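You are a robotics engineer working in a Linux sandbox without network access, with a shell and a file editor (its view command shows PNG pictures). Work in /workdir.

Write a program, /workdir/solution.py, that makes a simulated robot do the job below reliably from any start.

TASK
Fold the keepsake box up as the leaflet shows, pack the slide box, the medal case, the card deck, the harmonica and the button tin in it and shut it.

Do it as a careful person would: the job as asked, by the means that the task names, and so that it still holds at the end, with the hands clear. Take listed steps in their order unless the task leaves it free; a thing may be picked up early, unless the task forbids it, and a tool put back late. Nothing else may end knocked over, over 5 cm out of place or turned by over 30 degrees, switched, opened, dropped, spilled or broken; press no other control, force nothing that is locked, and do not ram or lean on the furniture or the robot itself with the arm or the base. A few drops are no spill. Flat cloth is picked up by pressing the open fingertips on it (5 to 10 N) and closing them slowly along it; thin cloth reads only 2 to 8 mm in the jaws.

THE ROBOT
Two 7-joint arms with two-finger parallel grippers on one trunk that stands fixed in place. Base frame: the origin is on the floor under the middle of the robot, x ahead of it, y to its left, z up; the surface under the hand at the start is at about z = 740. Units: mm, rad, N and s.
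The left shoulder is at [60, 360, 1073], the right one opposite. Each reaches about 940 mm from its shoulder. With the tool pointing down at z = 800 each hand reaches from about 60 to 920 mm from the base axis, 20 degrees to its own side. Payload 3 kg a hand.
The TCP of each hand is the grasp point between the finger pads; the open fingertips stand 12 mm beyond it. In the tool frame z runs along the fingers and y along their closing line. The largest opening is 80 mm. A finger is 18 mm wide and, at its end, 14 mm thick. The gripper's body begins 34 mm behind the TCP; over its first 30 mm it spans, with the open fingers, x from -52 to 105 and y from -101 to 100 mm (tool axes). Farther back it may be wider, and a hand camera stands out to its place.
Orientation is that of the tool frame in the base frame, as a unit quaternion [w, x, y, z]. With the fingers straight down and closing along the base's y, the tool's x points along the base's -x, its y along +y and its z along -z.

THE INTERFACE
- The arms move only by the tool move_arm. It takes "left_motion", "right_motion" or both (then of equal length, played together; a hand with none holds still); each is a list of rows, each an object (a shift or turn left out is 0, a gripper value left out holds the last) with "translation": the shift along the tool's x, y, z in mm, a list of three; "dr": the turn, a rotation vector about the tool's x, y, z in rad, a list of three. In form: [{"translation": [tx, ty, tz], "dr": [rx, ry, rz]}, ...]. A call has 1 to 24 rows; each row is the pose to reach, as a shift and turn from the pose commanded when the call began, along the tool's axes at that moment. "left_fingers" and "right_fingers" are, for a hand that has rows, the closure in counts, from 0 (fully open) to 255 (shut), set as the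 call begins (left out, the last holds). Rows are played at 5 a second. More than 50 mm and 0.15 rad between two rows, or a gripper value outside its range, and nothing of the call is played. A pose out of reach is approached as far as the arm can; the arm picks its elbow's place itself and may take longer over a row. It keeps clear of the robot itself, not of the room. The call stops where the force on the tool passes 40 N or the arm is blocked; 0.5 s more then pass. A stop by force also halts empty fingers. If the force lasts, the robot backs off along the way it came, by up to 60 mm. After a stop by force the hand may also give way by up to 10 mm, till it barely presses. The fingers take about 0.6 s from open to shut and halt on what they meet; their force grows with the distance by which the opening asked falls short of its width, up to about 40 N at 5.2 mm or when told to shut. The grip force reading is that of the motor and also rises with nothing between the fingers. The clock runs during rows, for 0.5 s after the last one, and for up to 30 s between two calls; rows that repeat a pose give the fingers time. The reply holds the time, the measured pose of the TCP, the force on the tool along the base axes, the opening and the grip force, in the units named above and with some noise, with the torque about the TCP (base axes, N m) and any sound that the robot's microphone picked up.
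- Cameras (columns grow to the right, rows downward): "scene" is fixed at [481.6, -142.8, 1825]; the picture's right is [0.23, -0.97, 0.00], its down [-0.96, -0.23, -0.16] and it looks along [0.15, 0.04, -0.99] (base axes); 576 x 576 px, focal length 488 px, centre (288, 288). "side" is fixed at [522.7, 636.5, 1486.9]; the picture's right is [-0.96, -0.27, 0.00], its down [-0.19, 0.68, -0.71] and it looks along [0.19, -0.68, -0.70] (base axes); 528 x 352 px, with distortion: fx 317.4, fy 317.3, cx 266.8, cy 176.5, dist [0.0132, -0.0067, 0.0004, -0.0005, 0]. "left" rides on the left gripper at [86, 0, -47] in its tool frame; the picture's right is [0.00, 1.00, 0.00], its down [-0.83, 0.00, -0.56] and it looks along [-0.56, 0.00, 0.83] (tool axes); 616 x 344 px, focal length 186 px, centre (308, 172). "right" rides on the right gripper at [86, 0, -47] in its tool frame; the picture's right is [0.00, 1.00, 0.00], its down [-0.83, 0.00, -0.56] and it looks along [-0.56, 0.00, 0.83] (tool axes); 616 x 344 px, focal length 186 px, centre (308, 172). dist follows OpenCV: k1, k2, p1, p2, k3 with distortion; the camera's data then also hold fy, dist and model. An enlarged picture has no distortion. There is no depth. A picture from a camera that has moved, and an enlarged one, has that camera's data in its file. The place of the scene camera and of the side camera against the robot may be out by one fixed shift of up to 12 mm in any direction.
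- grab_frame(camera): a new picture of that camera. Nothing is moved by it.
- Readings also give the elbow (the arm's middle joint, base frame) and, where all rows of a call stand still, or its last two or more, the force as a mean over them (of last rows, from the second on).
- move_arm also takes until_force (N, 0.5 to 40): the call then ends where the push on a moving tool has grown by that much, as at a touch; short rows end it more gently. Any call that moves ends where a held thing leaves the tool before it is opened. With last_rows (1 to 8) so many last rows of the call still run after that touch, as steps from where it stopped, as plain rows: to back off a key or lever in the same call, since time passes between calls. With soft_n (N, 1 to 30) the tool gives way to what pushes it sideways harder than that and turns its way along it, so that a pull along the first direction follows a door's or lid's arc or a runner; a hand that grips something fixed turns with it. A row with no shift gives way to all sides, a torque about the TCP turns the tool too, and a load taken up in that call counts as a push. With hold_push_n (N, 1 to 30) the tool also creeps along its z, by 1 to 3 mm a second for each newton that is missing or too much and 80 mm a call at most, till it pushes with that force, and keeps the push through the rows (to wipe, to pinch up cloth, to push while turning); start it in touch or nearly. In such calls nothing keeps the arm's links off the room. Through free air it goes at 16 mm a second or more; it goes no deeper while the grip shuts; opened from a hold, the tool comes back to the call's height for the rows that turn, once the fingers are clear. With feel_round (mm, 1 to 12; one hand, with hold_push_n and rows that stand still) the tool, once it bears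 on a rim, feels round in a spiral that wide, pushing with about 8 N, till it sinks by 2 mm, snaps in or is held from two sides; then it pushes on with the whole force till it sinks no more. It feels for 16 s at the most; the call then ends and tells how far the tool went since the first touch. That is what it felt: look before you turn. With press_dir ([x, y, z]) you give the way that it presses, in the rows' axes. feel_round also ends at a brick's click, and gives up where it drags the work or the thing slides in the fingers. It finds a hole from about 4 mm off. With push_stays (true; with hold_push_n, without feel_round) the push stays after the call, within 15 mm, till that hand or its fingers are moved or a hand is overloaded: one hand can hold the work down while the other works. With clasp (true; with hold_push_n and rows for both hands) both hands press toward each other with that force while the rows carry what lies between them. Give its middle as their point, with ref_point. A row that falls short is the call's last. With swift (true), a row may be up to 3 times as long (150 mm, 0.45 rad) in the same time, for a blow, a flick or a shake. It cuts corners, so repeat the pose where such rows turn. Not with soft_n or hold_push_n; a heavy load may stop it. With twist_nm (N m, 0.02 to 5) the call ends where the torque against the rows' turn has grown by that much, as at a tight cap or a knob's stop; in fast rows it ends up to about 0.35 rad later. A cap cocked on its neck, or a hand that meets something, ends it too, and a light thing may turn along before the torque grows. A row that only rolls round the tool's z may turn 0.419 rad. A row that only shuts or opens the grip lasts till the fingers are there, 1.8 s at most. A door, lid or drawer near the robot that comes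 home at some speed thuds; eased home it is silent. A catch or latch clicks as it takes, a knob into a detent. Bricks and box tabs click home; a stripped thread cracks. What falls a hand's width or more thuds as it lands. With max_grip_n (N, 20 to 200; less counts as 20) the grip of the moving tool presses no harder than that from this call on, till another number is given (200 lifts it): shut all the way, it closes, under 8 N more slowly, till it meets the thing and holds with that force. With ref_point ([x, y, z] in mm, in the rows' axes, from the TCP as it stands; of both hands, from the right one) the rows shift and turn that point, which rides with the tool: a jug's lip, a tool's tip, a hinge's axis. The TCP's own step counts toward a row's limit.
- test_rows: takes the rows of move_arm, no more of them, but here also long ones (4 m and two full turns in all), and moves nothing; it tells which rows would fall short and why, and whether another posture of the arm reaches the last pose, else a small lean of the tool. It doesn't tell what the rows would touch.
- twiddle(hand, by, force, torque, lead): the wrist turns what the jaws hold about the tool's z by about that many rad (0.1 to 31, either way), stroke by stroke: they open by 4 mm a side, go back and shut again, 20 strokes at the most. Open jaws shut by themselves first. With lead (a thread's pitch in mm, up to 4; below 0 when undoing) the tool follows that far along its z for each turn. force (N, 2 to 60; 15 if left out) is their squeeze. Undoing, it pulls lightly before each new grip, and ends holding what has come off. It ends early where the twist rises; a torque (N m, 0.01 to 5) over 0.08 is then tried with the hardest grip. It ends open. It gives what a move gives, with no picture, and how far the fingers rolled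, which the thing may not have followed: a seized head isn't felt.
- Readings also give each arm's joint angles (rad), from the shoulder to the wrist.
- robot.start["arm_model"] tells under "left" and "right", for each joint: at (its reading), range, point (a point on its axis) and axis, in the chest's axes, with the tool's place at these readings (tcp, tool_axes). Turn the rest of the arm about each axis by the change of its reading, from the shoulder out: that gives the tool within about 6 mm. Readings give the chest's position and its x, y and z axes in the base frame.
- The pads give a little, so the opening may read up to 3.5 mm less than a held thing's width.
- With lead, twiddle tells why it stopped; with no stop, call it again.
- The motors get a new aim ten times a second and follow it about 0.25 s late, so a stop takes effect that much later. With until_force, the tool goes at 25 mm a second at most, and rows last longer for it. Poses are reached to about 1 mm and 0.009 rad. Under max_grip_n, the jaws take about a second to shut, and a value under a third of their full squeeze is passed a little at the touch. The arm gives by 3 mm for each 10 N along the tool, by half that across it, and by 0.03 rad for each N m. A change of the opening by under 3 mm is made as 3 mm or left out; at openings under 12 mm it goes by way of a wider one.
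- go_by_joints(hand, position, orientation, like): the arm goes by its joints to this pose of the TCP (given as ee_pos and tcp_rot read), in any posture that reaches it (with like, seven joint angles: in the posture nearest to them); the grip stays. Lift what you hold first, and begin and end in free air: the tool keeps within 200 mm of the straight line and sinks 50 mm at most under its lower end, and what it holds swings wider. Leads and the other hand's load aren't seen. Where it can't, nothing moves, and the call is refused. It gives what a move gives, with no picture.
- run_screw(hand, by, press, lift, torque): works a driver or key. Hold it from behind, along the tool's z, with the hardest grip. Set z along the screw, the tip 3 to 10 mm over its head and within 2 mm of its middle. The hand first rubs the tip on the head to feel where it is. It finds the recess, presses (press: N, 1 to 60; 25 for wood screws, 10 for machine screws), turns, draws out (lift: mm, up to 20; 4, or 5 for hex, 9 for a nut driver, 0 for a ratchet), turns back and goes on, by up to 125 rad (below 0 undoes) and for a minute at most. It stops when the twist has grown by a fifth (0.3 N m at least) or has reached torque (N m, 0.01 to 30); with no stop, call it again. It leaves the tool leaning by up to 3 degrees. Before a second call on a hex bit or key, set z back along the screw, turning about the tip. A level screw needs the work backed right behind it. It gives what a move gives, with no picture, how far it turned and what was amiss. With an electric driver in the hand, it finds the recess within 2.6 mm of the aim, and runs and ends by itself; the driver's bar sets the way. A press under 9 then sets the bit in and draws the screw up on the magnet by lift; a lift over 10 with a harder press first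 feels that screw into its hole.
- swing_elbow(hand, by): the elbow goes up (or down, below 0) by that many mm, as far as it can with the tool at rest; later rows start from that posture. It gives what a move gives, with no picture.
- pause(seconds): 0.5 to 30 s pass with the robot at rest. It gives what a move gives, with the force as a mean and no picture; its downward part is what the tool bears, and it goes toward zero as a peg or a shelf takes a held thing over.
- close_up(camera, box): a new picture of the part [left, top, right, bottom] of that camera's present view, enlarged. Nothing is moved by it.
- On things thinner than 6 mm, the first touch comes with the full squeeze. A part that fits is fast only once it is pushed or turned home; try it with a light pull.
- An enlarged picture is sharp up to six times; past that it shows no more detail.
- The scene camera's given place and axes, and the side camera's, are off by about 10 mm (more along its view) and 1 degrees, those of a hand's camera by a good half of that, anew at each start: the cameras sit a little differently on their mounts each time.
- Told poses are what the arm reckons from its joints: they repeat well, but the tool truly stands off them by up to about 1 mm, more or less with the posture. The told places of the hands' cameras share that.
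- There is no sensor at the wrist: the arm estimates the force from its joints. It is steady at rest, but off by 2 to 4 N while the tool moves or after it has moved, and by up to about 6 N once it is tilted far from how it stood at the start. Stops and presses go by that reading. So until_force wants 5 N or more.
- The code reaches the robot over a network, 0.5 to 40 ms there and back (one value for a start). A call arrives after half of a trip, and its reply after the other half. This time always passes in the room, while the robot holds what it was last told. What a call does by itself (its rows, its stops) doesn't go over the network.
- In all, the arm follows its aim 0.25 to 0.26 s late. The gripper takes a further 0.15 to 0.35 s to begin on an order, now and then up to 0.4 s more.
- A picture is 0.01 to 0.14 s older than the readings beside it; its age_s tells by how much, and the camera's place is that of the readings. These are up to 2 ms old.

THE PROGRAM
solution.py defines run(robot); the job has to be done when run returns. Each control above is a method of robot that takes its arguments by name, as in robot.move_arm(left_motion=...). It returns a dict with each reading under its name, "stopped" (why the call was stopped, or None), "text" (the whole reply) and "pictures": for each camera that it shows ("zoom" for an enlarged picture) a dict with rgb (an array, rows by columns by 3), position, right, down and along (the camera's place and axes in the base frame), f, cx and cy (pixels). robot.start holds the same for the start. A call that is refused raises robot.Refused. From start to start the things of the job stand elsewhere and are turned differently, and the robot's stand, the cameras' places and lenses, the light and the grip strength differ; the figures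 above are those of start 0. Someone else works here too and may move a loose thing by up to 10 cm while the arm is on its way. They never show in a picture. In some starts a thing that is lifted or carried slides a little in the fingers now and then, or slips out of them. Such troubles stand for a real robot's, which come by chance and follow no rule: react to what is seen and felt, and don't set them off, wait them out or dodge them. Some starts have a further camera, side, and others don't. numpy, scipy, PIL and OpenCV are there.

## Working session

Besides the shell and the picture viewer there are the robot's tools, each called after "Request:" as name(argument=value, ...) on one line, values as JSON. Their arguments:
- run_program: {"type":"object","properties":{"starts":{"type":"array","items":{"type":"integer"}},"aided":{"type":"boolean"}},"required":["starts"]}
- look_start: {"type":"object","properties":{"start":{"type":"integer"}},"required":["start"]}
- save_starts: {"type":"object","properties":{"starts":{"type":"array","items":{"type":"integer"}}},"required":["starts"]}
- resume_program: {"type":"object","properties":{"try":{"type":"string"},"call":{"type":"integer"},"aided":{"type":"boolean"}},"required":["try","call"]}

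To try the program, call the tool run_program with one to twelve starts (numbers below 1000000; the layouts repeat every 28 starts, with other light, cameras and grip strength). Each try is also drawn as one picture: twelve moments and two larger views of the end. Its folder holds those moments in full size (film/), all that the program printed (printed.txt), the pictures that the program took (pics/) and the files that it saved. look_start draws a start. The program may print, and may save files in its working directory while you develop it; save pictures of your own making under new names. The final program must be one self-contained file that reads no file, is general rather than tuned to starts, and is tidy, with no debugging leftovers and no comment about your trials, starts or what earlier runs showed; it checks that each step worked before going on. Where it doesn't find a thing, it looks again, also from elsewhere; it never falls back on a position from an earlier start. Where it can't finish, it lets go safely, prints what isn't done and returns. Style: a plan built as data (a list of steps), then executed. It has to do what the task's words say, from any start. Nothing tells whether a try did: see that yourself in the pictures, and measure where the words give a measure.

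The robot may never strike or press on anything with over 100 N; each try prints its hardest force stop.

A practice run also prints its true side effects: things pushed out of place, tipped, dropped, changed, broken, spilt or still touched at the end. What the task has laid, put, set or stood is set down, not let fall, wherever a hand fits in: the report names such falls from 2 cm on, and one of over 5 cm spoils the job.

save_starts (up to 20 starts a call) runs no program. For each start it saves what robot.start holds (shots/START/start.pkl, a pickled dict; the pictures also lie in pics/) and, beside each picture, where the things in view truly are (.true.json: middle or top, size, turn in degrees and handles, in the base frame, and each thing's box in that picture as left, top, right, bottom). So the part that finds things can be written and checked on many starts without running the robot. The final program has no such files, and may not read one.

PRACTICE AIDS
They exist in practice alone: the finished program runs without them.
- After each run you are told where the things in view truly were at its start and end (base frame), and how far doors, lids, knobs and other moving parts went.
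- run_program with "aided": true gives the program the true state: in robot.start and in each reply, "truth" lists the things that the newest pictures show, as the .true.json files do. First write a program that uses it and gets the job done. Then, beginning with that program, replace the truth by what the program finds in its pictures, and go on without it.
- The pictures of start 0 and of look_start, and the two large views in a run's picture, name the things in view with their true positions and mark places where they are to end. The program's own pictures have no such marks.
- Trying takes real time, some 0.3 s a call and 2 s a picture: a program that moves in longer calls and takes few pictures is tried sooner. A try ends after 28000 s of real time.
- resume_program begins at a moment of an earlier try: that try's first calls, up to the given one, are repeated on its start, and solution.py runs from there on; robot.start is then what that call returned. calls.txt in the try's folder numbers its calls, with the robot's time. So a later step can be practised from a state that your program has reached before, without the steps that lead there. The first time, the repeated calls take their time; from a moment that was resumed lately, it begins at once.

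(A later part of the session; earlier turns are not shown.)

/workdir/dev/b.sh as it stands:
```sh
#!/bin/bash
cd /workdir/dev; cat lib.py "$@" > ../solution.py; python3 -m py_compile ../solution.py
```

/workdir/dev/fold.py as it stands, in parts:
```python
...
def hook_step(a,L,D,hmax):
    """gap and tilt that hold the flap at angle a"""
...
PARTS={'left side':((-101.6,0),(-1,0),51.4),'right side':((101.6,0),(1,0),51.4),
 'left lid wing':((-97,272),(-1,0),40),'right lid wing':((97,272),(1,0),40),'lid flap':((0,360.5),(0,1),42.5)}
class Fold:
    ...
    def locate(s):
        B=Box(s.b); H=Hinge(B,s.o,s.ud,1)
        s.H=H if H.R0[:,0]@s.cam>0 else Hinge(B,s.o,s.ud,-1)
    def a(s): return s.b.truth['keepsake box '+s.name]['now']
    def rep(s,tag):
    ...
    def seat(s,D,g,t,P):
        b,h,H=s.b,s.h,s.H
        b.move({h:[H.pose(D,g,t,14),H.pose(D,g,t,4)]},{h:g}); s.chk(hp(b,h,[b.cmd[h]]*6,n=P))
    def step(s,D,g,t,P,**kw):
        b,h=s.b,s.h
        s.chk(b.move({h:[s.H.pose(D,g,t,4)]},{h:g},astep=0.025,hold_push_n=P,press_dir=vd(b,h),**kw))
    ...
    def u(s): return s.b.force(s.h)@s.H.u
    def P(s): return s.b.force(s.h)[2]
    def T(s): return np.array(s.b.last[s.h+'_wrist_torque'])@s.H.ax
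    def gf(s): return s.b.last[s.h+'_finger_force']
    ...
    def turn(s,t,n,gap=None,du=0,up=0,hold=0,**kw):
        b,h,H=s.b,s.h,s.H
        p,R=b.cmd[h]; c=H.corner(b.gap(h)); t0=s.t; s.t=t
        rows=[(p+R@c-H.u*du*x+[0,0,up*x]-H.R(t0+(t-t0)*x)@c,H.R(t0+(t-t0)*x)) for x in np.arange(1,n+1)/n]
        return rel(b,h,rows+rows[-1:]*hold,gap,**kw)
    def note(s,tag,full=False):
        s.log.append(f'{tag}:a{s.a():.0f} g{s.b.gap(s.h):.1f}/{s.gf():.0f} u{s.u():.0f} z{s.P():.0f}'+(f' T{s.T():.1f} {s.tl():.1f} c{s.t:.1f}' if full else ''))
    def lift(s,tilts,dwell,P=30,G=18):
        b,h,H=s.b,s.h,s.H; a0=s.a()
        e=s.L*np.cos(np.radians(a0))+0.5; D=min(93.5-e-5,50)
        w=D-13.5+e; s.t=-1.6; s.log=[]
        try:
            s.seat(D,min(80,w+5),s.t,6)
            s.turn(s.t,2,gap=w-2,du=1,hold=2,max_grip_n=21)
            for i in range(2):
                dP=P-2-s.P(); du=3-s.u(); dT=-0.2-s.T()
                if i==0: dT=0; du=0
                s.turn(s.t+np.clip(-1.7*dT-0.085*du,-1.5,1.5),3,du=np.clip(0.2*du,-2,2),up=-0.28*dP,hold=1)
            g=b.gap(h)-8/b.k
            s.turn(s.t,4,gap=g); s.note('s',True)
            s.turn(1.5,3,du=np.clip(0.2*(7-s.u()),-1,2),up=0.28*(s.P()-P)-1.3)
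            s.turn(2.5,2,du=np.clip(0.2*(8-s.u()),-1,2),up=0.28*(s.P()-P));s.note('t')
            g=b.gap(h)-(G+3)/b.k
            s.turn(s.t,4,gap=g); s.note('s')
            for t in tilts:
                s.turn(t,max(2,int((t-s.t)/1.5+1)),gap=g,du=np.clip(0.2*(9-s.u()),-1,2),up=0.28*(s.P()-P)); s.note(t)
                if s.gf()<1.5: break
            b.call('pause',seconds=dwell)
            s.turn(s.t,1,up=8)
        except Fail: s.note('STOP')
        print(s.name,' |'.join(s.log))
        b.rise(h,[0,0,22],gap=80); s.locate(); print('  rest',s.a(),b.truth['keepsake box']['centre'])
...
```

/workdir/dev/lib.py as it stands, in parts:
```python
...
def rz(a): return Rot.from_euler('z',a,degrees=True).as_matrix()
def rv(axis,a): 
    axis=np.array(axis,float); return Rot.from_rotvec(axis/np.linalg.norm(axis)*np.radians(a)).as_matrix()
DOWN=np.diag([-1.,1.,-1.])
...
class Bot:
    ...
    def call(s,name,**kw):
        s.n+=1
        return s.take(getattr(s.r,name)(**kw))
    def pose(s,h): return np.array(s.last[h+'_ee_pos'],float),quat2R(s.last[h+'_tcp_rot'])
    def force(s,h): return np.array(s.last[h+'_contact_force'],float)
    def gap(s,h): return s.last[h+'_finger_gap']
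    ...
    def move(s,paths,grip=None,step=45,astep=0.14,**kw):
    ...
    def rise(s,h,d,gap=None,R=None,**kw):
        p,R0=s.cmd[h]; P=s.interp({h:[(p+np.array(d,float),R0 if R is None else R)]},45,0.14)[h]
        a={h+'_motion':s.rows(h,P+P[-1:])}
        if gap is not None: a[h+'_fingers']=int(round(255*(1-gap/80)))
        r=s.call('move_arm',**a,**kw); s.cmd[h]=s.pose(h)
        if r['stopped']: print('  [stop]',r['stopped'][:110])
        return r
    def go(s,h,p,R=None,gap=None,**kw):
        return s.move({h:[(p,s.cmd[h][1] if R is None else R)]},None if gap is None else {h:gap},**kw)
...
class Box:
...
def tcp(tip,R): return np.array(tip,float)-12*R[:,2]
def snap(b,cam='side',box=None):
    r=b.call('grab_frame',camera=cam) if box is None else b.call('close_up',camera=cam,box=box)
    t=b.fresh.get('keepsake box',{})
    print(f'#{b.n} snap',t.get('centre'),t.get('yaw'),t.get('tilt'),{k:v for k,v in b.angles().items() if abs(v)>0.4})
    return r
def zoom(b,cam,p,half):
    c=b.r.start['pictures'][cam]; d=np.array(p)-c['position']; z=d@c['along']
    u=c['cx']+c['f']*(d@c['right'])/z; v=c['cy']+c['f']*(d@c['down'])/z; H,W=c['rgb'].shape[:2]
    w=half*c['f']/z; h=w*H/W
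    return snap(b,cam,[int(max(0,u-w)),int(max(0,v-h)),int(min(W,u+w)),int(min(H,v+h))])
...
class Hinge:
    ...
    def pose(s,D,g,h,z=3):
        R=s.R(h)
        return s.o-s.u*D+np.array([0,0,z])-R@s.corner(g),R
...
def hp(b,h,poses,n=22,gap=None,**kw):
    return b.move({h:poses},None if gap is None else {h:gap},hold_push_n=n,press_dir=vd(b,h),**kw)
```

Request:
run_program(starts=[10], aided=true)

```text
start 10: the program ran to its end; ended at 137 s after 91 calls; force stops 2, the hardest at 40 N; side effects: none; picture: runs/039_start10/film.png
truly, at the start (base frame, mm): keepsake box middle [622.0, -43.0, 741.0], turned -4.0 degrees; slide box middle [656.0, 464.0, 750.0], turned 52.0 degrees; keepsake box inside top [622.0, -42.0, 743.0], turned -4.0 degrees; medal case middle [811.0, 419.0, 750.0], turned -10.0 degrees; card deck middle [537.0, -503.0, 749.0], turned -175.0 degrees; harmonica middle [652.0, -360.0, 749.0], turned 114.0 degrees; button tin middle [883.0, -291.0, 750.0], turned -138.0 degrees; keepsake box inner wall middle [607.0, -232.0, 741.0], turned to 0.0 degrees (shut 90.0, open 0.0); keepsake box left front ear middle [485.0, -166.0, 741.0], turned to -0.0 degrees (shut 90.0, open 0.0); keepsake box wall top middle [610.0, -204.0, 741.0], turned to -0.0 degrees (shut 90.0, open 0.0); keepsake box left back ear middle [505.0, 97.0, 741.0], turned to 0.0 degrees (shut 90.0, open 0.0); keepsake box back wall middle [632.0, 88.0, 741.0], turned to -0.0 degrees (shut 90.0, open 0.0); keepsake box front wall middle [612.0, -175.0, 741.0], turned to -0.0 degrees (shut 90.0, open 0.0); keepsake box left lid wing middle [524.0, 227.0, 741.0], turned to 0.0 degrees (shut 90.0, open 0.0); keepsake box lid middle [641.0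, 215.0, 741.0], turned to 0.0 degrees (shut 90.0, open 0.0); keepsake box left side middle [495.0, -34.0, 741.0], turned to 0.0 degrees (shut 90.0, open 0.0)
truly, at the end (base frame, mm): keepsake box middle [622.0, -48.0, 742.0], turned -4.0 degrees; slide box middle [656.0, 464.0, 750.0], turned 52.0 degrees; keepsake box inside top [623.0, -46.0, 743.0], turned -4.0 degrees; medal case middle [811.0, 419.0, 750.0], turned -10.0 degrees; card deck middle [537.0, -503.0, 749.0], turned -175.0 degrees; harmonica middle [652.0, -360.0, 749.0], turned 114.0 degrees; button tin middle [883.0, -291.0, 750.0], turned -138.0 degrees; keepsake box lid flap middle [647.0, 333.0, 745.0], turned to 8.5 degrees (shut 90.0, open 0.0); keepsake box lid middle [639.0, 211.0, 741.0], turned to 0.0 degrees (shut 90.0, open 0.0); keepsake box right lid wing middle [756.0, 207.0, 745.0], turned to 8.7 degrees (shut 90.0, open 0.0); keepsake box left lid wing middle [522.0, 222.0, 744.0], turned to 7.2 degrees (shut 90.0, open 0.0); keepsake box back wall middle [631.0, 84.0, 741.0], turned to 0.0 degrees (shut 90.0, open 0.0); keepsake box inner wall middle [610.0, -237.0, 742.0], turned to -0.0 degrees (shut 90.0, open 0.0); keepsake box right back ear middle [757.0, 75.0, 744.0], turned to 0.0 degrees (shut 90.0, open 0.0); keepsake box left back ear middle [504.0, 92.0, 742.0], turned to 0.0 degrees (shut 90.0, open 0.0); keepsake box wall top middle [612.0, -209.0, 742.0], turned to -0.0 degrees (shut 90.0, open 0.0)
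truly, parts that move: keepsake box inner wall turns from 90 (shut) to 0 (open) degrees: 0 at the start, 0 to 0 on the way, -0 at the end; keepsake box left front ear turns from 90 (shut) to 0 (open) degrees: -0 at the start, -0 to -0 on the way, 0 at the end; keepsake box wall top turns from 90 (shut) to 0 (open) degrees: -0 at the start, -0 to -0 on the way, -0 at the end; keepsake box left back ear turns from 90 (shut) to 0 (open) degrees: 0 at the start, 0 to 0 on the way, 0 at the end; keepsake box back wall turns from 90 (shut) to 0 (open) degrees: -0 at the start, -0.1 to -0 on the way, 0 at the end; keepsake box front wall turns from 90 (shut) to 0 (open) degrees: -0 at the start, -0 to 0.1 on the way, 0.1 at the end; keepsake box left lid wing turns from 90 (shut) to 0 (open) degrees: 0 at the start, 0 to 23.1 on the way, 7.2 at the end; keepsake box lid turns from 90 (shut) to 0 (open) degrees: 0 at the start, 0 to 0.1 on the way, 0 at the end
18.2
stop stopped in row 3 (right hand): the force on the tool passed 
left side s:a-0 g71.0/6 u6 z22 T-0.3 -1.8 c-1.1 |STOP:a1 g68.6/0 u0 z-1
  rest 0.9 [625.0, -43.0, 741.0]
stop stopped in row 1 (right hand): the force on the tool passed 
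right side s:a0 g71.8/5 u-1 z22 T0.0 -1.9 c-2.4 |t:a4 g71.8/4 u6 z25 |s:a5 g70.5/22 u7 z25 |8:a13 g69.9/20 u10 z26 |11:a16 g69.7/19 u10 z27 |14:a21 g69.1/14 u7 z28 |STOP:a6 g68.9/0 u2 z3
  rest 5.5 [625.0, -43.0, 742.0]
left lid wing s:a0 g72.6/7 u8 z24 T-0.4 -1.7 c-0.6 |t:a3 g72.6/7 u9 z28 |s:a3 g72.4/24 u9 z28 |8:a12 g71.8/22 u9 z28 |11:a18 g71.3/21 u9 z27 |14:a23 g70.5/19 u11 z30
  rest 7.2 [625.0, -43.0, 742.0]
right lid wing s:a0 g72.6/6 u-2 z22 T-0.1 -1.7 c-2.4 |t:a6 g72.1/6 u5 z25 |s:a6 g71.3/21 u6 z25 |8:a15 g70.5/20 u9 z25 |11:a20 g69.9/18 u6 z27 |14:a26 g69.4/13 u7 z28
  rest 8.7 [623.0, -44.0, 742.0]
lid flap s:a0 g73.4/7 u2 z26 T-0.1 -1.7 c-2.0 |t:a4 g73.2/6 u7 z27 |s:a5 g72.1/21 u7 z26 |8:a14 g71.3/20 u9 z28 |11:a20 g70.7/18 u8 z28 |14:a24 g70.2/13 u8 z30
  rest 8.5 [622.0, -48.0, 742.0]
```

```bash
cd /workdir; python3 - <<'EOF'
s=open('/workdir/dev/fold.py').read()
i=s.index("    def lift(s,")
new='''    def fix(s,P,U): return dict(du=float(np.clip(0.2*(U-s.u()),-1,2)),up=float(max(-1.5,0.25*(s.P()-P))))
    def lift(s,P=28):
        b,h,H=s.b,s.h,s.H; a0=s.a(); flat=a0<2.5
        e=s.L*np.cos(np.radians(a0))+0.5; D=min(93.5-e-5,50)
        w=D-13.5+e; s.t=-1.6; s.log=[]
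        try:
            s.seat(D,min(80,w+5),s.t,6)
            s.turn(s.t,2,gap=w-2,du=1,hold=2)
            s.turn(s.t,3,up=0.27*(s.P()-P+2),hold=1)
            du=3-s.u(); dT=-0.2-s.T()
            s.turn(s.t+np.clip(-1.7*dT-0.085*du,-1.5,1.5),3,hold=1,**s.fix(P,3))
            g=b.gap(h)-8/b.k
            s.turn(s.t,4,gap=g); s.note('s')
            s.turn(0.5,3,**s.fix(P+2,6))
            s.turn(2.5,3,**s.fix(P+1,7));s.note('t')
            g=b.gap(h)-(20 if flat else 15)/b.k
            s.turn(s.t,4,gap=g); s.note('s')
            for t in ((8,11,14) if flat else (8,13,18,22,26,30)):
                if not flat and s.gf()<13-0.4*t: g-=3
                s.turn(t,max(2,int((t-s.t)/1.5+1)),gap=g,**s.fix(P-(0 if flat else 3),8 if flat else 5)); s.note(t)
                if s.gf()<1.5 and t<18: break
            b.call('pause',seconds=2 if flat else 4)
            s.turn(s.t,3,gap=max(b.gap(h),g+3))
        except Fail: s.note('STOP')
        print(s.name,' |'.join(s.log))
        b.rise(h,[0,0,10]); b.rise(h,[0,0,15],gap=80); s.locate(); print('  rest',s.a(),b.truth['keepsake box']['centre'])
    def hook(s,D,amax,hmax,dwell=5,P=15):
        b,h,H=s.b,s.h,s.H; a0=s.a()
        g,t=hook_step(a0,s.L,D,hmax); t=max(t-3,-1)
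        log=[]
        try:
            s.seat(D,min(80,g+10),t,10)
            n=int(np.ceil((amax-a0)/10))
            for a in a0+(amax-a0)*np.arange(1,n+1)/n:
                g,t=hook_step(a,s.L,D,hmax); s.step(D,g,t,P); log.append(f'{a:.0f}:{s.a():.0f}/{s.gf():.0f}')
            b.call('pause',seconds=dwell)
            for k in (0.85,0.7,0.55):
                g,t2=hook_step(amax*k,s.L,D,hmax); s.step(D,min(80,g+3),t,P)
        except Fail: log.append('STOP')
        print('  hook',' '.join(log))
        b.rise(h,[0,0,14]);b.rise(h,[0,0,40],gap=80);s.locate(); print('  rest',s.a(),b.truth['keepsake box']['centre'])
    def fold(s,target):
        b,h=s.b,s.h
        for k in range(8):
            a=s.a()
            if a>target-3: return
            b.move({h:[s.H.pose(42,80,0,70)]},{h:80})
            if s.L*np.sin(np.radians(a))<19.5: s.lift()
            elif a<60: s.hook(41 if s.L>50 else 44,125,30,dwell=3)
            else: s.hook(s.L+8,target/0.587,22)
'''
s=s[:i]+new
open('/workdir/dev/fold.py','w').write(s)
EOF
cat > dev/e9.py <<'EOF'
def run(robot):
    b=Bot(robot); B=Box(b); b.k=2.5
    b.move({'left':[([480,380,950],DOWN)],'right':[b.cmd['right']]},{'left':0,'right':0})
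    for h,name,cam in (('right','right side',[0,-1,0]),('right','left side',[0,-1,0]),):
      b.call('grab_frame',camera='scene')
      F=Fold(b,h,name,cam)
      b.move({h:[F.H.pose(38,80,0,110)]},{h:80}); b.call('grab_frame',camera=h);F.locate()
      F.fold(90)
      b.rise(h,[0,0,60],gap=80)
EOF
dev/b.sh fold.py e9.py
```

```text
(no output)
```

Request:
run_program(starts=[10], aided=true)

```text
start 10: the program ran to its end; ended at 443 s after 285 calls; force stops 2, the hardest at 40 N; side effects: none; picture: runs/040_start10/film.png
truly, at the start (base frame, mm): keepsake box middle [622.0, -43.0, 741.0], turned -4.0 degrees; slide box middle [656.0, 464.0, 750.0], turned 52.0 degrees; keepsake box inside top [622.0, -42.0, 743.0], turned -4.0 degrees; medal case middle [811.0, 419.0, 750.0], turned -10.0 degrees; card deck middle [537.0, -503.0, 749.0], turned -175.0 degrees; harmonica middle [652.0, -360.0, 749.0], turned 114.0 degrees; button tin middle [883.0, -291.0, 750.0], turned -138.0 degrees; keepsake box inner wall middle [607.0, -232.0, 741.0], turned to 0.0 degrees (shut 90.0, open 0.0); keepsake box left front ear middle [485.0, -166.0, 741.0], turned to -0.0 degrees (shut 90.0, open 0.0); keepsake box wall top middle [610.0, -204.0, 741.0], turned to -0.0 degrees (shut 90.0, open 0.0); keepsake box left back ear middle [505.0, 97.0, 741.0], turned to 0.0 degrees (shut 90.0, open 0.0); keepsake box back wall middle [632.0, 88.0, 741.0], turned to -0.0 degrees (shut 90.0, open 0.0); keepsake box front wall middle [612.0, -175.0, 741.0], turned to -0.0 degrees (shut 90.0, open 0.0); keepsake box left lid wing middle [524.0, 227.0, 741.0], turned to 0.0 degrees (shut 90.0, open 0.0); keepsake box lid middle [641.0, 215.0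, 741.0], turned to 0.0 degrees (shut 90.0, open 0.0); keepsake box left side middle [495.0, -34.0, 741.0], turned to 0.0 degrees (shut 90.0, open 0.0)
truly, at the end (base frame, mm): keepsake box middle [637.0, -34.0, 742.0], turned -2.0 degrees; slide box middle [656.0, 464.0, 750.0], turned 52.0 degrees; keepsake box inside top [637.0, -32.0, 743.0], turned -2.0 degrees; medal case middle [811.0, 419.0, 750.0], turned -10.0 degrees; card deck middle [537.0, -503.0, 749.0], turned -175.0 degrees; harmonica middle [652.0, -360.0, 749.0], turned 114.0 degrees; button tin middle [883.0, -291.0, 750.0], turned -138.0 degrees; keepsake box left side middle [533.0, -30.0, 767.0], turned to 85.3 degrees (shut 90.0, open 0.0); keepsake box left back ear middle [534.0, 101.0, 767.0], turned to -6.9 degrees (shut 90.0, open 0.0); keepsake box left front ear middle [525.0, -162.0, 767.0], turned to -7.0 degrees (shut 90.0, open 0.0); keepsake box back wall middle [641.0, 98.0, 742.0], turned to -0.0 degrees (shut 90.0, open 0.0); keepsake box front wall middle [632.0, -166.0, 742.0], turned to 0.0 degrees (shut 90.0, open 0.0); keepsake box right side middle [743.0, -38.0, 767.0], turned to 80.3 degrees (shut 90.0, open 0.0); keepsake box wall top middle [631.0, -195.0, 742.0], turned to -0.0 degrees (shut 90.0, open 0.0); keepsake box inner wall middle [630.0, -223.0, 742.0], turned to -0.0 degrees (shut 90.0, open 0.0); keepsake box left lid wing middle [529.0, 233.0, 742.0], turned to 0.0 degrees (shut 90.0, open 0.0)
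truly, parts that move: keepsake box inner wall turns from 90 (shut) to 0 (open) degrees: 0 at the start, 0 to 0 on the way, -0 at the end; keepsake box left front ear turns from 90 (shut) to 0 (open) degrees: -0 at the start, -19.5 to -0 on the way, -7 at the end; keepsake box wall top turns from 90 (shut) to 0 (open) degrees: -0 at the start, -0 to -0 on the way, -0 at the end; keepsake box left back ear turns from 90 (shut) to 0 (open) degrees: 0 at the start, -19.5 to 0 on the way, -6.9 at the end; keepsake box back wall turns from 90 (shut) to 0 (open) degrees: -0 at the start, -0 to -0 on the way, -0 at the end; keepsake box front wall turns from 90 (shut) to 0 (open) degrees: -0 at the start, -0 to 0.1 on the way, 0 at the end; keepsake box left lid wing turns from 90 (shut) to 0 (open) degrees: 0 at the start, 0 to 0 on the way, 0 at the end; keepsake box lid turns from 90 (shut) to 0 (open) degrees: 0 at the start, 0 to 0 on the way, 0 at the end
  rest 0.0 [612.0, -43.0, 742.0]
right side s:a0 g73.4/6 u0 z19 |t:a5 g73.2/6 u7 z18 |s:a5 g71.8/16 u7 z18 |8:a13 g71.3/14 u7 z18 |11:a17 g71.0/13 u5 z20 |14:a22 g70.5/12 u8 z22
  rest 6.2 [609.0, -43.0, 742.0]
right side s:a6 g71.8/5 u-2 z20 |t:a10 g71.3/4 u7 z17 |s:a11 g71.0/15 u6 z18 |8:a17 g70.5/13 u6 z18 |13:a24 g69.9/12 u5 z20 |18:a31 g68.6/8 u3 z21 |22:a38 g67.5/5 u3 z24 |26:a45 g65.6/1 u5 z23 |30:a18 g63.2/0 u-0 z24
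  rest 17.6 [602.0, -41.0, 742.0]
right side s:a18 g72.9/6 u-0 z16 |t:a23 g72.1/4 u4 z20 |s:a24 g71.6/12 u3 z20 |8:a32 g70.2/8 u5 z18 |13:a39 g68.6/5 u5 z19 |18:a48 g66.2/9 u-0 z23 |22:a55 g64.0/4 u2 z23 |26:a26 g61.0/0 u-0 z24 |30:a26 g60.2/0 u2 z22
  rest 26.0 [599.0, -42.0, 741.0]
  hook 36:37/0 46:44/0 56:56/0 66:66/0 76:76/0 85:87/0 95:96/0 105:104/0 115:115/0 125:122/1
  rest 69.3 [596.0, -41.0, 742.0]
  hook 79:80/0 88:88/0 97:97/0 107:107/0 116:114/1 125:122/2 135:130/3 144:136/6 153:138/3
  rest 81.0 [586.0, -39.0, 742.0]
  hook 90:92/0 99:100/0 108:109/0 117:115/0 126:122/0 135:131/1 144:137/6 153:137/3
  rest 81.1 [573.0, -35.0, 742.0]
left side s:a-0 g73.2/7 u3 z19 |t:a5 g72.1/4 u5 z22 |s:a5 g71.8/19 u5 z22 |8:a12 g70.7/16 u5 z21 |11:a16 g70.2/14 u8 z24 |14:a21 g69.9/13 u10 z28
  rest 5.7 [576.0, -35.0, 742.0]
left side s:a4 g74.0/7 u6 z22 |t:a10 g73.7/6 u7 z25 |s:a10 g73.4/14 u6 z24 |8:a18 g72.9/13 u7 z22 |13:a25 g71.8/11 u6 z22 |18:a30 g71.0/9 u6 z24 |22:a37 g69.9/6 u5 z26 |26:a44 g68.3/1 u3 z24 |30:a17 g65.1/0 u1 z25
  rest 16.7 [575.0, -35.0, 742.0]
left side s:a15 g74.0/6 u5 z21 |t:a22 g73.2/4 u8 z25 |s:a22 g72.6/14 u6 z25 |8:a31 g71.3/11 u5 z22 |13:a38 g69.9/7 u2 z22 |18:a47 g67.5/2 u3 z23 |22:a54 g65.3/2 u4 z24 |26:a62 g62.1/2 u3 z24 |30:a68 g60.8/0 u3 z24
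  rest 36.5 [581.0, -35.0, 742.0]
  hook 46:44/0 56:54/0 66:64/0 76:75/0 86:85/0 96:95/0 105:105/0 115:114/0 125:121/3
  rest 68.8 [582.0, -35.0, 742.0]
  hook 78:80/0 88:90/0 97:98/0 106:107/0 116:115/1 125:123/2 135:132/3 144:138/7 153:135/3
  rest 78.0 [598.0, -35.0, 742.0]
  hook 87:87/0 97:95/0 106:105/0 116:113/0 125:120/0 134:130/1 144:137/6 153:142/9
  rest 84.1 [601.0, -34.0, 742.0]
  hook 94:95/0 104:102/0 114:111/0 124:119/0 134:128/1 143:137/5 153:142/9
  rest 85.2 [606.0, -35.0, 742.0]
  [stop] stopped in row 1 (right hand): the force on the tool passed its limit at 40 N (the readings are from after the
#282 STOP a=114 F [0 1 3] g27.3/1 [622, -34] -4
  hook 95:97/0 105:105/0 114:114/0 124:123/0 134:132/1 144:138/5 STOP
  rest 85.3 [637.0, -34.0, 742.0]
```

```bash
cd /workdir
ls runs/040_start10/film; tail -3 runs/040_start10/calls.txt | cut -c1-150; python3 - <<'EOF'
from PIL import Image
im=Image.open('/workdir/runs/040_start10/film.png'); print(im.size)
EOF
ls tmp
```

```text
00_0s.png
01_19s.png
02_46s.png
03_73s.png
04_96s.png
05_122s.png
06_155s.png
07_195s.png
08_239s.png
09_298s.png
10_372s.png
11_443s.png
283 440.7 s move_arm
284 442.1 s move_arm
285 443.2 s move_arm
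(1280, 1000)
geo.py
m.png
m1.png
m2.png
mont.py
rect.py
```

View /workdir/runs/040_start10/film.png

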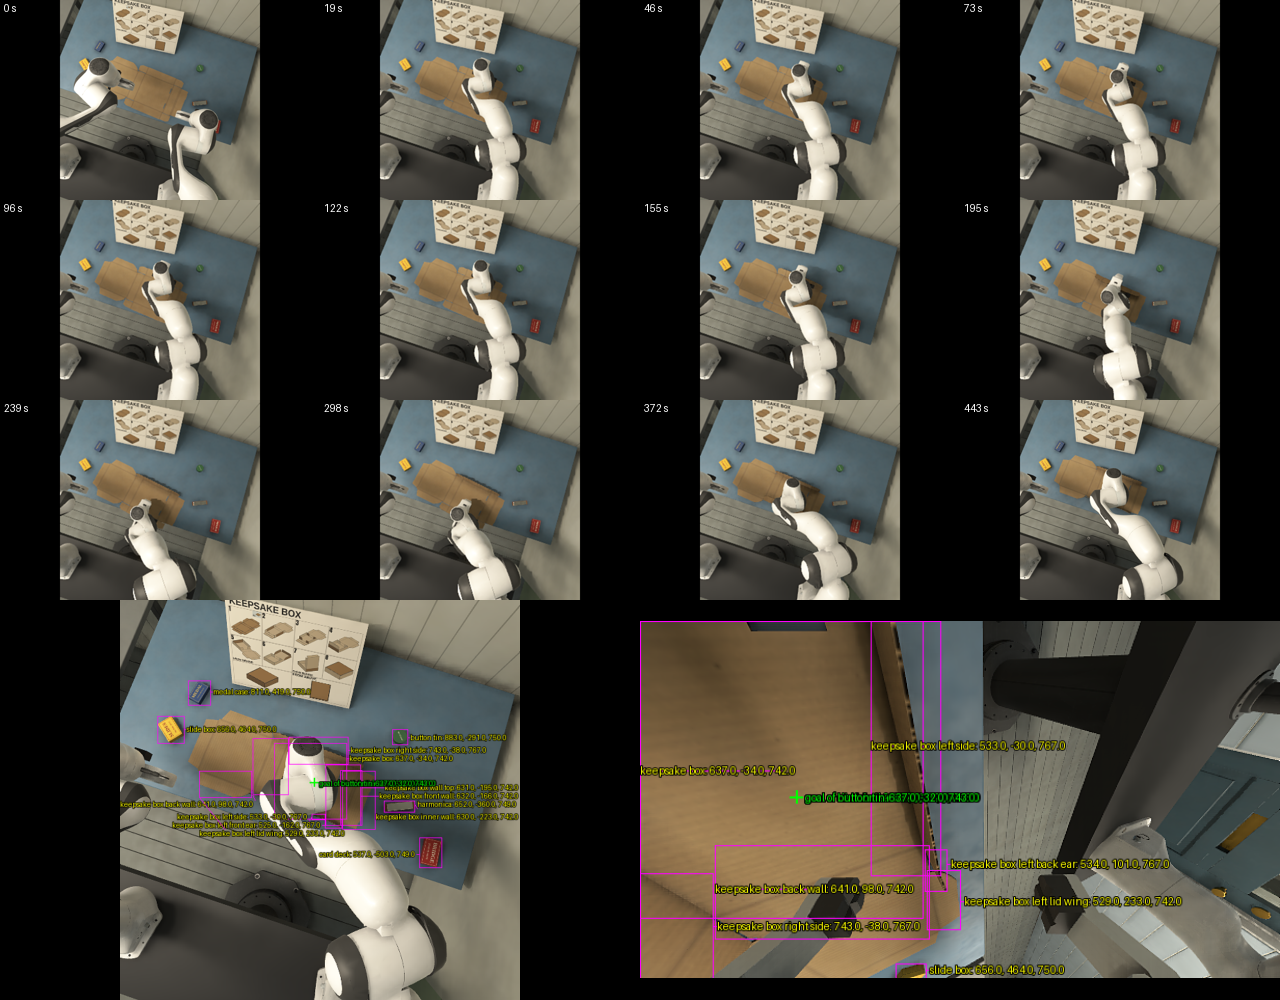

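```bash
cd /workdir
python3 - <<'EOF'
s=open('/workdir/dev/fold.py').read()
s=s.replace("'lid flap':((0,360.5),(0,1),42.5)}","'lid flap':((0,360.5),(0,1),42.5),'inner wall':((20,-161),(0,-1),51)}")
s=s.replace("    def a(s): return s.b.truth['keepsake box '+s.name]['now']","    def a(s): return s.b.truth['keepsake box '+s.name]['now']+(s.b.truth['keepsake box wall top']['now'] if s.name=='inner wall' else 0)")
s=s.replace("if not flat and s.gf()<13-0.4*t: g-=3","if not flat and s.gf()<(9 if t<20 else 10): g-=3")
s+='''
def hold(b,h,B,x,y,cam,P=25,lean=0,gap=0):
    R=B.R@rv([1,0,0],lean)@rz(cam-180)@DOWN
    p=tcp(B.P(x,y,3),R)
    b.move({h:[(p+[0,0,110],R)]},{h:gap}); b.move({h:[(p+[0,0,12],R),(p+[0,0,2],R)]})
    hp(b,h,[b.cmd[h]]*8,n=P,push_stays=True)
def ear(b,h,B,sx,sy,emax,cam,r=38,zt=33):
    name=('left ' if sx<0 else 'right ')+('front' if sy<0 else 'back')+' ear'
    wall=b.truth['keepsake box '+('left' if sx<0 else 'right')+' side']['now']
    x0=101.6+42*np.cos(np.radians(wall))
    R=B.R@rz(cam-180)@DOWN
    def pose(e,g,out=0):
        e=np.radians(e); d=np.array([np.sin(e),-np.cos(e)]); n=np.array([np.cos(e),np.sin(e)])
        c=r*d-(1.5+out)*n-np.array([6.75*np.clip(n[0]*5,-1,1),8.75*np.clip(n[1]*5,-1,1)])
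        X=c[0]-6.75-g/2
        return tcp(B.P(sx*(x0-X),sy*(103.2-c[1]),zt),R),R
    p,_=pose(-8,60,8)
    b.move({h:[(p+[0,0,70],R)]},{h:60}); b.call('grab_frame',camera=h); b.go(h,p); log=[]
    A=lambda:f"{b.truth['keepsake box '+name]['now']:.0f}/{b.truth['keepsake box '+name.split()[0]+' side']['now']:.0f}"
    for es in ((0,15,30,45),(60,75,90),(100,110,120)):
        b.move({h:[pose(e,60) for e in es]},step=8); log.append(A())
    for e in np.linspace(120,emax,4)[1:]:
        g=r*np.sin(np.radians(e))+3
        b.move({h:[pose(e,g)]*3},{h:g}); log.append(A()+f' g{b.gap(h):.0f}/{b.last[h+"_finger_force"]:.0f}')
    b.call('pause',seconds=4)
    b.move({h:[pose(110,60),pose(90,60),pose(70,60)]},{h:60},step=8)
    b.rise(h,[0,0,60]); print(name,log,'rest',A(),b.truth['keepsake box']['centre'],b.truth['keepsake box']['yaw'])
'''
open('/workdir/dev/fold.py','w').write(s)
EOF
cat > dev/e10.py <<'EOF'
def run(robot):
    b=Bot(robot); b.k=2.5; h='right'
    b.rise(h,[0,0,60]); b.go(h,[550,-330,930],DOWN); b.call('grab_frame',camera='scene')
    F=Fold(b,h,'inner wall',[-1,0,0])
    b.move({h:[F.H.pose(38,80,0,110)]},{h:80}); b.call('grab_frame',camera=h);F.locate()
    for k in range(4):
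        if F.a()>17: break
        b.move({h:[F.H.pose(42,80,0,70)]},{h:80}); F.lift()
    b.rise(h,[0,0,80]); B=Box(b)
    hold(b,'right',B,0,-135,180)
    for sx in (1,-1): ear(b,'left',B,sx,1,157,90)
    b.go('left',B.P(0,260,160)); b.rise('right',[0,0,110]); b.call('grab_frame',camera='scene'); B=Box(b)
    hold(b,'left',B,0,220,90)
    for sx in (1,-1): ear(b,'right',B,sx,-1,135,-90)
    b.go('right',B.P(0,-300,160)); b.rise('left',[0,100,130]); snap(b,'side')
EOF
dev/b.sh fold.py e10.py
```

```text
(no output)
```

Request:
resume_program(try="040_start10", call=285, aided=true)

```text
start 10: the program ran to its end; ended at 672 s after 134 calls; force stops 2, the hardest at 40 N; side effects: none; picture: runs/041_start10/film.png
truly, at the start (base frame, mm): keepsake box middle [622.0, -43.0, 741.0], turned -4.0 degrees; slide box middle [656.0, 464.0, 750.0], turned 52.0 degrees; keepsake box inside top [622.0, -42.0, 743.0], turned -4.0 degrees; medal case middle [811.0, 419.0, 750.0], turned -10.0 degrees; card deck middle [537.0, -503.0, 749.0], turned -175.0 degrees; harmonica middle [652.0, -360.0, 749.0], turned 114.0 degrees; button tin middle [883.0, -291.0, 750.0], turned -138.0 degrees; keepsake box inner wall middle [607.0, -232.0, 741.0], turned to 0.0 degrees (shut 90.0, open 0.0); keepsake box left front ear middle [485.0, -166.0, 741.0], turned to -0.0 degrees (shut 90.0, open 0.0); keepsake box wall top middle [610.0, -204.0, 741.0], turned to -0.0 degrees (shut 90.0, open 0.0); keepsake box left back ear middle [505.0, 97.0, 741.0], turned to 0.0 degrees (shut 90.0, open 0.0); keepsake box back wall middle [632.0, 88.0, 741.0], turned to -0.0 degrees (shut 90.0, open 0.0); keepsake box front wall middle [612.0, -175.0, 741.0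], turned to -0.0 degrees (shut 90.0, open 0.0); keepsake box left lid wing middle [524.0, 227.0, 741.0], turned to 0.0 degrees (shut 90.0, open 0.0); keepsake box lid middle [641.0, 215.0, 741.0], turned to 0.0 degrees (shut 90.0, open 0.0); keepsake box left side middle [495.0, -34.0, 741.0], turned to 0.0 degrees (shut 90.0, open 0.0)
truly, at the end (base frame, mm): keepsake box middle [637.0, 9.0, 742.0], turned -1.0 degrees; slide box middle [656.0, 464.0, 750.0], turned 52.0 degrees; keepsake box inside top [637.0, 10.0, 743.0], turned -1.0 degrees; medal case middle [811.0, 419.0, 750.0], turned -10.0 degrees; card deck middle [537.0, -503.0, 749.0], turned -175.0 degrees; harmonica middle [652.0, -360.0, 749.0], turned 114.0 degrees; button tin middle [883.0, -291.0, 750.0], turned -138.0 degrees; keepsake box lid middle [640.0, 268.0, 741.0], turned to 0.0 degrees (shut 90.0, open 0.0); keepsake box lid flap middle [641.0, 391.0, 742.0], turned to 0.0 degrees (shut 90.0, open 0.0); keepsake box right lid wing middle [757.0, 270.0, 742.0], turned to 0.0 degrees (shut 90.0, open 0.0); keepsake box left lid wing middle [522.0, 273.0, 742.0], turned to 0.1 degrees (shut 90.0, open 0.0); keepsake box inner wall middle [635.0, -181.0, 742.0], turned to 0.2 degrees (shut 90.0, open 0.0); keepsake box wall top middle [636.0, -152.0, 742.0], turned to 0.4 degrees (shut 90.0, open 0.0); keepsake box back wall middle [638.0, 141.0, 742.0], turned to -0.0 degrees (shut 90.0, open 0.0); keepsake box front wall middle [636.0, -124.0, 742.0], turned to 0.1 degrees (shut 90.0, open 0.0); keepsake box left front ear middle [559.0, -99.0, 771.0], turned to 79.8 degrees (shut 90.0, open 0.0)
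truly, parts that move: keepsake box inner wall turns from 90 (shut) to 0 (open) degrees: 0 at the start, -0.1 to 10.8 on the way, 0.2 at the end; keepsake box left front ear turns from 90 (shut) to 0 (open) degrees: -0 at the start, -19.5 to 137.2 on the way, 79.8 at the end; keepsake box wall top turns from 90 (shut) to 0 (open) degrees: -0 at the start, -0 to 10.4 on the way, 0.4 at the end; keepsake box left back ear turns from 90 (shut) to 0 (open) degrees: 0 at the start, -19.5 to 158.1 on the way, 91.5 at the end; keepsake box back wall turns from 90 (shut) to 0 (open) degrees: -0 at the start, -0.5 to 0.1 on the way, -0 at the end; keepsake box front wall turns from 90 (shut) to 0 (open) degrees: -0 at the start, -0 to 0.1 on the way, 0.1 at the end; keepsake box left lid wing turns from 90 (shut) to 0 (open) degrees: 0 at the start, 0 to 0.1 on the way, 0.1 at the end; keepsake box lid turns from 90 (shut) to 0 (open) degrees: 0 at the start, 0 to 0.4 on the way, 0 at the end
inner wall s:a0 g74.5/7 u4 z22 |t:a4 g74.0/6 u4 z22 |s:a4 g73.4/17 u5 z23 |8:a12 g72.9/16 u7 z22 |11:a16 g72.6/16 u8 z23 |14:a20 g72.1/14 u9 z24
  rest 0.6000000000000001 [637.0, -22.0, 742.0]
inner wall s:a0 g74.0/7 u3 z20 |t:a4 g73.7/6 u6 z21 |s:a4 g73.2/18 u5 z21 |8:a12 g72.6/16 u9 z25 |11:a16 g72.4/16 u8 z23 |14:a21 g71.8/14 u9 z26
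  rest 0.8999999999999999 [638.0, -13.0, 742.0]
inner wall s:a1 g72.6/6 u4 z20 |t:a4 g72.4/6 u6 z23 |s:a5 g71.6/17 u6 z22 |8:a13 g71.3/16 u6 z22 |11:a16 g71.0/16 u8 z23 |14:a21 g70.5/13 u10 z27
  rest 0.8 [639.0, -1.0, 742.0]
inner wall s:a0 g74.0/7 u3 z20 |t:a4 g73.7/7 u5 z23 |s:a4 g71.8/14 u6 z24 |8:a12 g71.3/12 u8 z21 |11:a16 g71.0/12 u9 z25 |14:a20 g70.5/11 u8 z25
  rest 0.6000000000000001 [638.0, 8.0, 742.0]
right back ear ['37/90', '92/90', '124/82', '136/81 g31/0', '149/81 g25/0', '161/81 g19/0'] rest 94/80 [638.0, 8.0, 742.0] 0.0
left back ear ['42/91', '91/91', '122/87', '134/86 g31/1', '146/86 g25/0', '158/86 g18/0'] rest 92/84 [639.0, 8.0, 742.0] 0.0
right front ear ['37/80', '91/90', '123/83', '127/81 g34/0', '134/82 g30/1', '138/82 g30/0'] rest 81/77 [638.0, 8.0, 742.0] -1.0
left front ear ['41/90', '93/91', '124/86', '128/83 g34/0', '134/84 g32/2', '137/84 g31/0'] rest 80/81 [638.0, 8.0, 742.0] -1.0
#134 snap [637.0, 9.0, 742.0] -1.0 0 {'left front ear': 79.8}
```

```bash
cd /workdir
python3 - <<'EOF'
s=open('/workdir/dev/fold.py').read()
s=s.replace("for t in ((8,11,14) if flat else (8,13,18,22,26,30)):","for t in (((8,12,16,19,22) if s.name=='inner wall' else (8,11,14)) if flat else (8,13,18,22,26,30)):")
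s=s.replace("if not flat and s.gf()<(9 if t<20 else 10): g-=3","if s.gf()<(13 if flat else 9 if t<20 else 10): g-=3")
s=s.replace("8 if flat else 5))","7 if flat else 4))")
s+='''
def fr(b):
    T=b.truth; f=lambda n:T['keepsake box '+n]['now']
    return f"{f('front wall'):.0f}/{f('wall top'):.0f}+{f('inner wall'):.0f}"
def front1(b,h,B,lam=45):
    R=B.R@rv([1,0,0],lam)@rz(-90)@DOWN; c=np.array([8.75,0,11.7])
    def pose(r,a): a=np.radians(a); return B.P(0,-106.5-r*np.cos(a),1.5+r*np.sin(a))-R@c,R
    p,_=pose(122,6.3)
    b.move({h:[(p+[0,0,100],R)]},{h:0}); b.go(h,p+[0,0,15]); b.call('grab_frame',camera=h); b.go(h,p); log=[]
    for w in ((95,8.3),(78,13),(68,22),(64,35),(62,50),(58,62),(50,72),(45,80),(44,90)):
        b.move({h:[pose(*w)]},step=6); log.append(f'{w[1]}:{fr(b)} F{b.force(h)[1]:.0f},{b.force(h)[2]:.0f} t{b.truth["keepsake box"]["tilt"]}')
    b.call('pause',seconds=4)
    b.move({h:[pose(45,70),pose(48,50),pose(55,35),pose(85,35)]},step=8)
    print(log,'rest',fr(b),b.truth['keepsake box']['centre'])
def front2(b,h,B):
    def pose(y,z,lam,g):
        R=B.R@rv([1,0,0],lam)@DOWN
        return B.P(0,-106.5+y,z)-R@np.array([0,g/2,11.7]),R
    p,R=pose(-85,48,32,50)
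    b.move({h:[(p+[0,-30,60],R)]},{h:50}); b.call('grab_frame',camera=h); b.go(h,p)
    for w in ((-45,55,32,50),(-25,68,32,50),(-5,74,32,50),(15,72,32,50),(30,62,32,50),(36,54,24,45),(38,48,15,42),(34,34,5,36),(28,28,2,30),(22,24,0,24),(15,24,0,17),(10,24,0,12),(5,24,0,0)):
        b.move({h:[pose(*w)]},{h:w[3]},step=5,astep=0.06)
        print(w,fr(b),np.round(b.force(h)),f'g{b.gap(h)}/{b.last[h+"_finger_force"]}',b.truth['keepsake box']['centre'],b.truth['keepsake box']['tilt'],b.last.get('sound',''),[k for k in b.last if k not in b.r.start])
'''
open('/workdir/dev/fold.py','w').write(s)
s=open('/workdir/dev/e10.py').read()
s=s.replace("    b.go('right',B.P(0,-300,160)); b.rise('left',[0,100,130]); snap(b,'side')\n","""    b.go('right',B.P(0,-300,160)); b.rise('left',[0,0,110]); b.call('grab_frame',camera='scene'); B=Box(b); print('CALL',b.n)
    hold(b,'left',B,0,85,90,P=28)
    front1(b,'right',B); print('CALL',b.n); snap(b,'side')
""")
open('/workdir/dev/e10.py','w').write(s)
EOF
dev/b.sh fold.py e10.py
```

```text
(no output)
```

Request:
resume_program(try="040_start10", call=285, aided=true)

```text
start 10: the program ran to its end; ended at 682 s after 145 calls; force stops 1, the hardest at 43 N; side effects: keep box is still touched; picture: runs/042_start10/film.png
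truly, at the start (base frame, mm): keepsake box middle [622.0, -43.0, 741.0], turned -4.0 degrees; slide box middle [656.0, 464.0, 750.0], turned 52.0 degrees; keepsake box inside top [622.0, -42.0, 743.0], turned -4.0 degrees; medal case middle [811.0, 419.0, 750.0], turned -10.0 degrees; card deck middle [537.0, -503.0, 749.0], turned -175.0 degrees; harmonica middle [652.0, -360.0, 749.0], turned 114.0 degrees; button tin middle [883.0, -291.0, 750.0], turned -138.0 degrees; keepsake box inner wall middle [607.0, -232.0, 741.0], turned to 0.0 degrees (shut 90.0, open 0.0); keepsake box left front ear middle [485.0, -166.0, 741.0], turned to -0.0 degrees (shut 90.0, open 0.0); keepsake box wall top middle [610.0, -204.0, 741.0], turned to -0.0 degrees (shut 90.0, open 0.0); keepsake box left back ear middle [505.0, 97.0, 741.0], turned to 0.0 degrees (shut 90.0, open 0.0); keepsake box back wall middle [632.0, 88.0, 741.0], turned to -0.0 degrees (shut 90.0, open 0.0); keepsake box front wall middle [612.0, -175.0, 741.0], turned to -0.0 degrees (shut 90.0, open 0.0); keepsake box left lid wing middle [524.0, 227.0, 741.0], turned to 0.0 degrees (shut 90.0, open 0.0); keepsake box lid middle [641.0, 215.0, 741.0], turned to 0.0 degrees (shut 90.0, open 0.0); keepsake box left side middle [495.0, -34.0, 741.0], turned to 0.0 degrees (shut 90.0, open 0.0)
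truly, at the end (base frame, mm): keepsake box middle [647.0, 2.0, 741.0], turned -2.0 degrees; slide box middle [656.0, 464.0, 750.0], turned 52.0 degrees; keepsake box inside top [647.0, 4.0, 743.0], turned -2.0 degrees; medal case middle [811.0, 419.0, 750.0], turned -10.0 degrees; card deck middle [537.0, -503.0, 749.0], turned -175.0 degrees; harmonica middle [654.0, -334.0, 749.0], turned 113.0 degrees; button tin middle [883.0, -291.0, 750.0], turned -138.0 degrees; keepsake box inner wall middle [642.0, -157.0, 803.0], turned to 26.8 degrees (shut 90.0, open 0.0); keepsake box wall top middle [642.0, -145.0, 777.0], turned to -0.2 degrees (shut 90.0, open 0.0); keepsake box back wall middle [652.0, 135.0, 741.0], turned to 0.0 degrees (shut 90.0, open 0.0); keepsake box left back ear middle [573.0, 107.0, 772.0], turned to 92.2 degrees (shut 90.0, open 0.0); keepsake box front wall middle [643.0, -124.0, 758.0], turned to 41.0 degrees (shut 90.0, open 0.0); keepsake box right back ear middle [728.0, 101.0, 771.0], turned to 94.1 degrees (shut 90.0, open 0.0); keepsake box left front ear middle [566.0, -104.0, 772.0], turned to 78.5 degrees (shut 90.0, open 0.0); keepsake box left side middle [541.0, 6.0, 767.0], turned to 79.8 degrees (shut 90.0, open 0.0); keepsake box right front ear middle [720.0, -108.0, 771.0], turned to 80.6 degrees (shut 90.0, open 0.0)
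truly, parts that move: keepsake box inner wall turns from 90 (shut) to 0 (open) degrees: 0 at the start, 0 to 51.7 on the way, 26.8 at the end; keepsake box left front ear turns from 90 (shut) to 0 (open) degrees: -0 at the start, -7 to 143.8 on the way, 78.5 at the end; keepsake box wall top turns from 90 (shut) to 0 (open) degrees: -0 at the start, -0.5 to 13.9 on the way, -0.2 at the end; keepsake box left back ear turns from 90 (shut) to 0 (open) degrees: 0 at the start, -6.9 to 160.2 on the way, 92.2 at the end; keepsake box back wall turns from 90 (shut) to 0 (open) degrees: -0 at the start, -0.2 to 0.4 on the way, 0 at the end; keepsake box front wall turns from 90 (shut) to 0 (open) degrees: -0 at the start, -0 to 80.4 on the way, 41 at the end; keepsake box left lid wing turns from 90 (shut) to 0 (open) degrees: 0 at the start, 0 to 0.1 on the way, 0.1 at the end; keepsake box lid turns from 90 (shut) to 0 (open) degrees: 0 at the start, 0 to 0.1 on the way, -0 at the end
inner wall s:a0 g74.5/7 u3 z21 |t:a4 g74.2/6 u6 z22 |s:a4 g73.7/17 u5 z22 |8:a12 g73.2/17 u6 z22 |12:a18 g72.6/14 u7 z23 |16:a24 g71.8/13 u7 z25 |19:a28 g71.3/11 u8 z28 |22:a34 g69.1/13 u7 z28
  rest 5.9 [637.0, -24.0, 742.0]
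inner wall s:a6 g74.0/7 u3 z20 |t:a10 g73.7/6 u5 z20 |s:a10 g73.4/14 u4 z22 |8:a18 g72.6/12 u5 z19 |13:a26 g71.8/11 u5 z22 |18:a34 g70.5/8 u6 z23 |22:a42 g68.6/9 u5 z24 |26:a40 g60.5/5 u4 z23 |30:a46 g59.4/2 u2 z22
  rest 14.299999999999999 [638.0, -17.0, 742.0]
inner wall s:a14 g74.5/8 u4 z22 |t:a18 g73.7/6 u5 z21 |s:a18 g73.4/14 u6 z21 |8:a27 g72.4/11 u3 z22 |13:a35 g71.0/8 u3 z20 |18:a44 g68.6/9 u4 z22 |22:a48 g61.6/0 u2 z22 |26:a55 g59.7/2 u3 z24 |30:a63 g56.7/3 u2 z24
  rest 27.0 [637.0, -3.0, 742.0]
right back ear ['37/90', '92/90', '124/82', '136/80 g31/0', '149/81 g25/0', '161/81 g19/0'] rest 94/80 [637.0, -3.0, 742.0] -2.0
left back ear ['43/90', '92/91', '123/87', '134/85 g31/0', '147/85 g25/1', '158/84 g19/0'] rest 93/83 [638.0, -2.0, 742.0] -2.0
right front ear ['38/80', '89/89', '122/83', '126/81 g34/0', '132/81 g31/0', '138/82 g28/0'] rest 81/79 [637.0, -3.0, 742.0] -2.0
left front ear ['40/83', '93/91', '125/87', '128/83 g35/0', '134/84 g30/0', '144/88 g26/3'] rest 78/80 [637.0, -3.0, 742.0] -2.0
CALL 125
  [short] right [ 1.9 -5.4 11.6] ['left_still pressing with:28']
  [stop] stopped in row 3 (right hand): the force on the tool passed its limit at 43 N (the readings are from after the
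['8.3:0/1+26 F0,4 t0', '13:5/4+32 F-0,-0 t0', '22:14/5+35 F-1,-2 t0', '35:27/5+35 F-3,-2 t0', '50:44/5+32 F-4,-2 t0', '62:60/3+28 F-2,-4 t0', '72:68/2+27 F-8,11 t0', '80:76/0+27 F-9,25 t0', '90:80/-0+27 F0,-2 t0'] rest 41/-0+27 [647.0, 2.0, 741.0]
CALL 144
#145 snap [647.0, 2.0, 741.0] -2.0 0 {'inner wall': 26.8, 'left back ear': 92.2, 'front wall': 41.0, 'right back ear': 94.1, 'left front ear': 78.5, 'left side': 79.8, 'right front ear': 80.6}
```

```bash
cd /workdir
cat > dev/e11.py <<'EOF'
def run(robot):
    b=Bot(robot); b.k=2.5; h='right'
    b.call('grab_frame',camera='right'); B=Box(b)
    b.rise(h,[0,-40,70])
    front2(b,h,B); print(b.last['text']); snap(b,'side'); snap(b,'left'); zoom(b,'side',B.P(0,-100,30),160)
EOF
dev/b.sh fold.py e11.py
```

```text
(no output)
```

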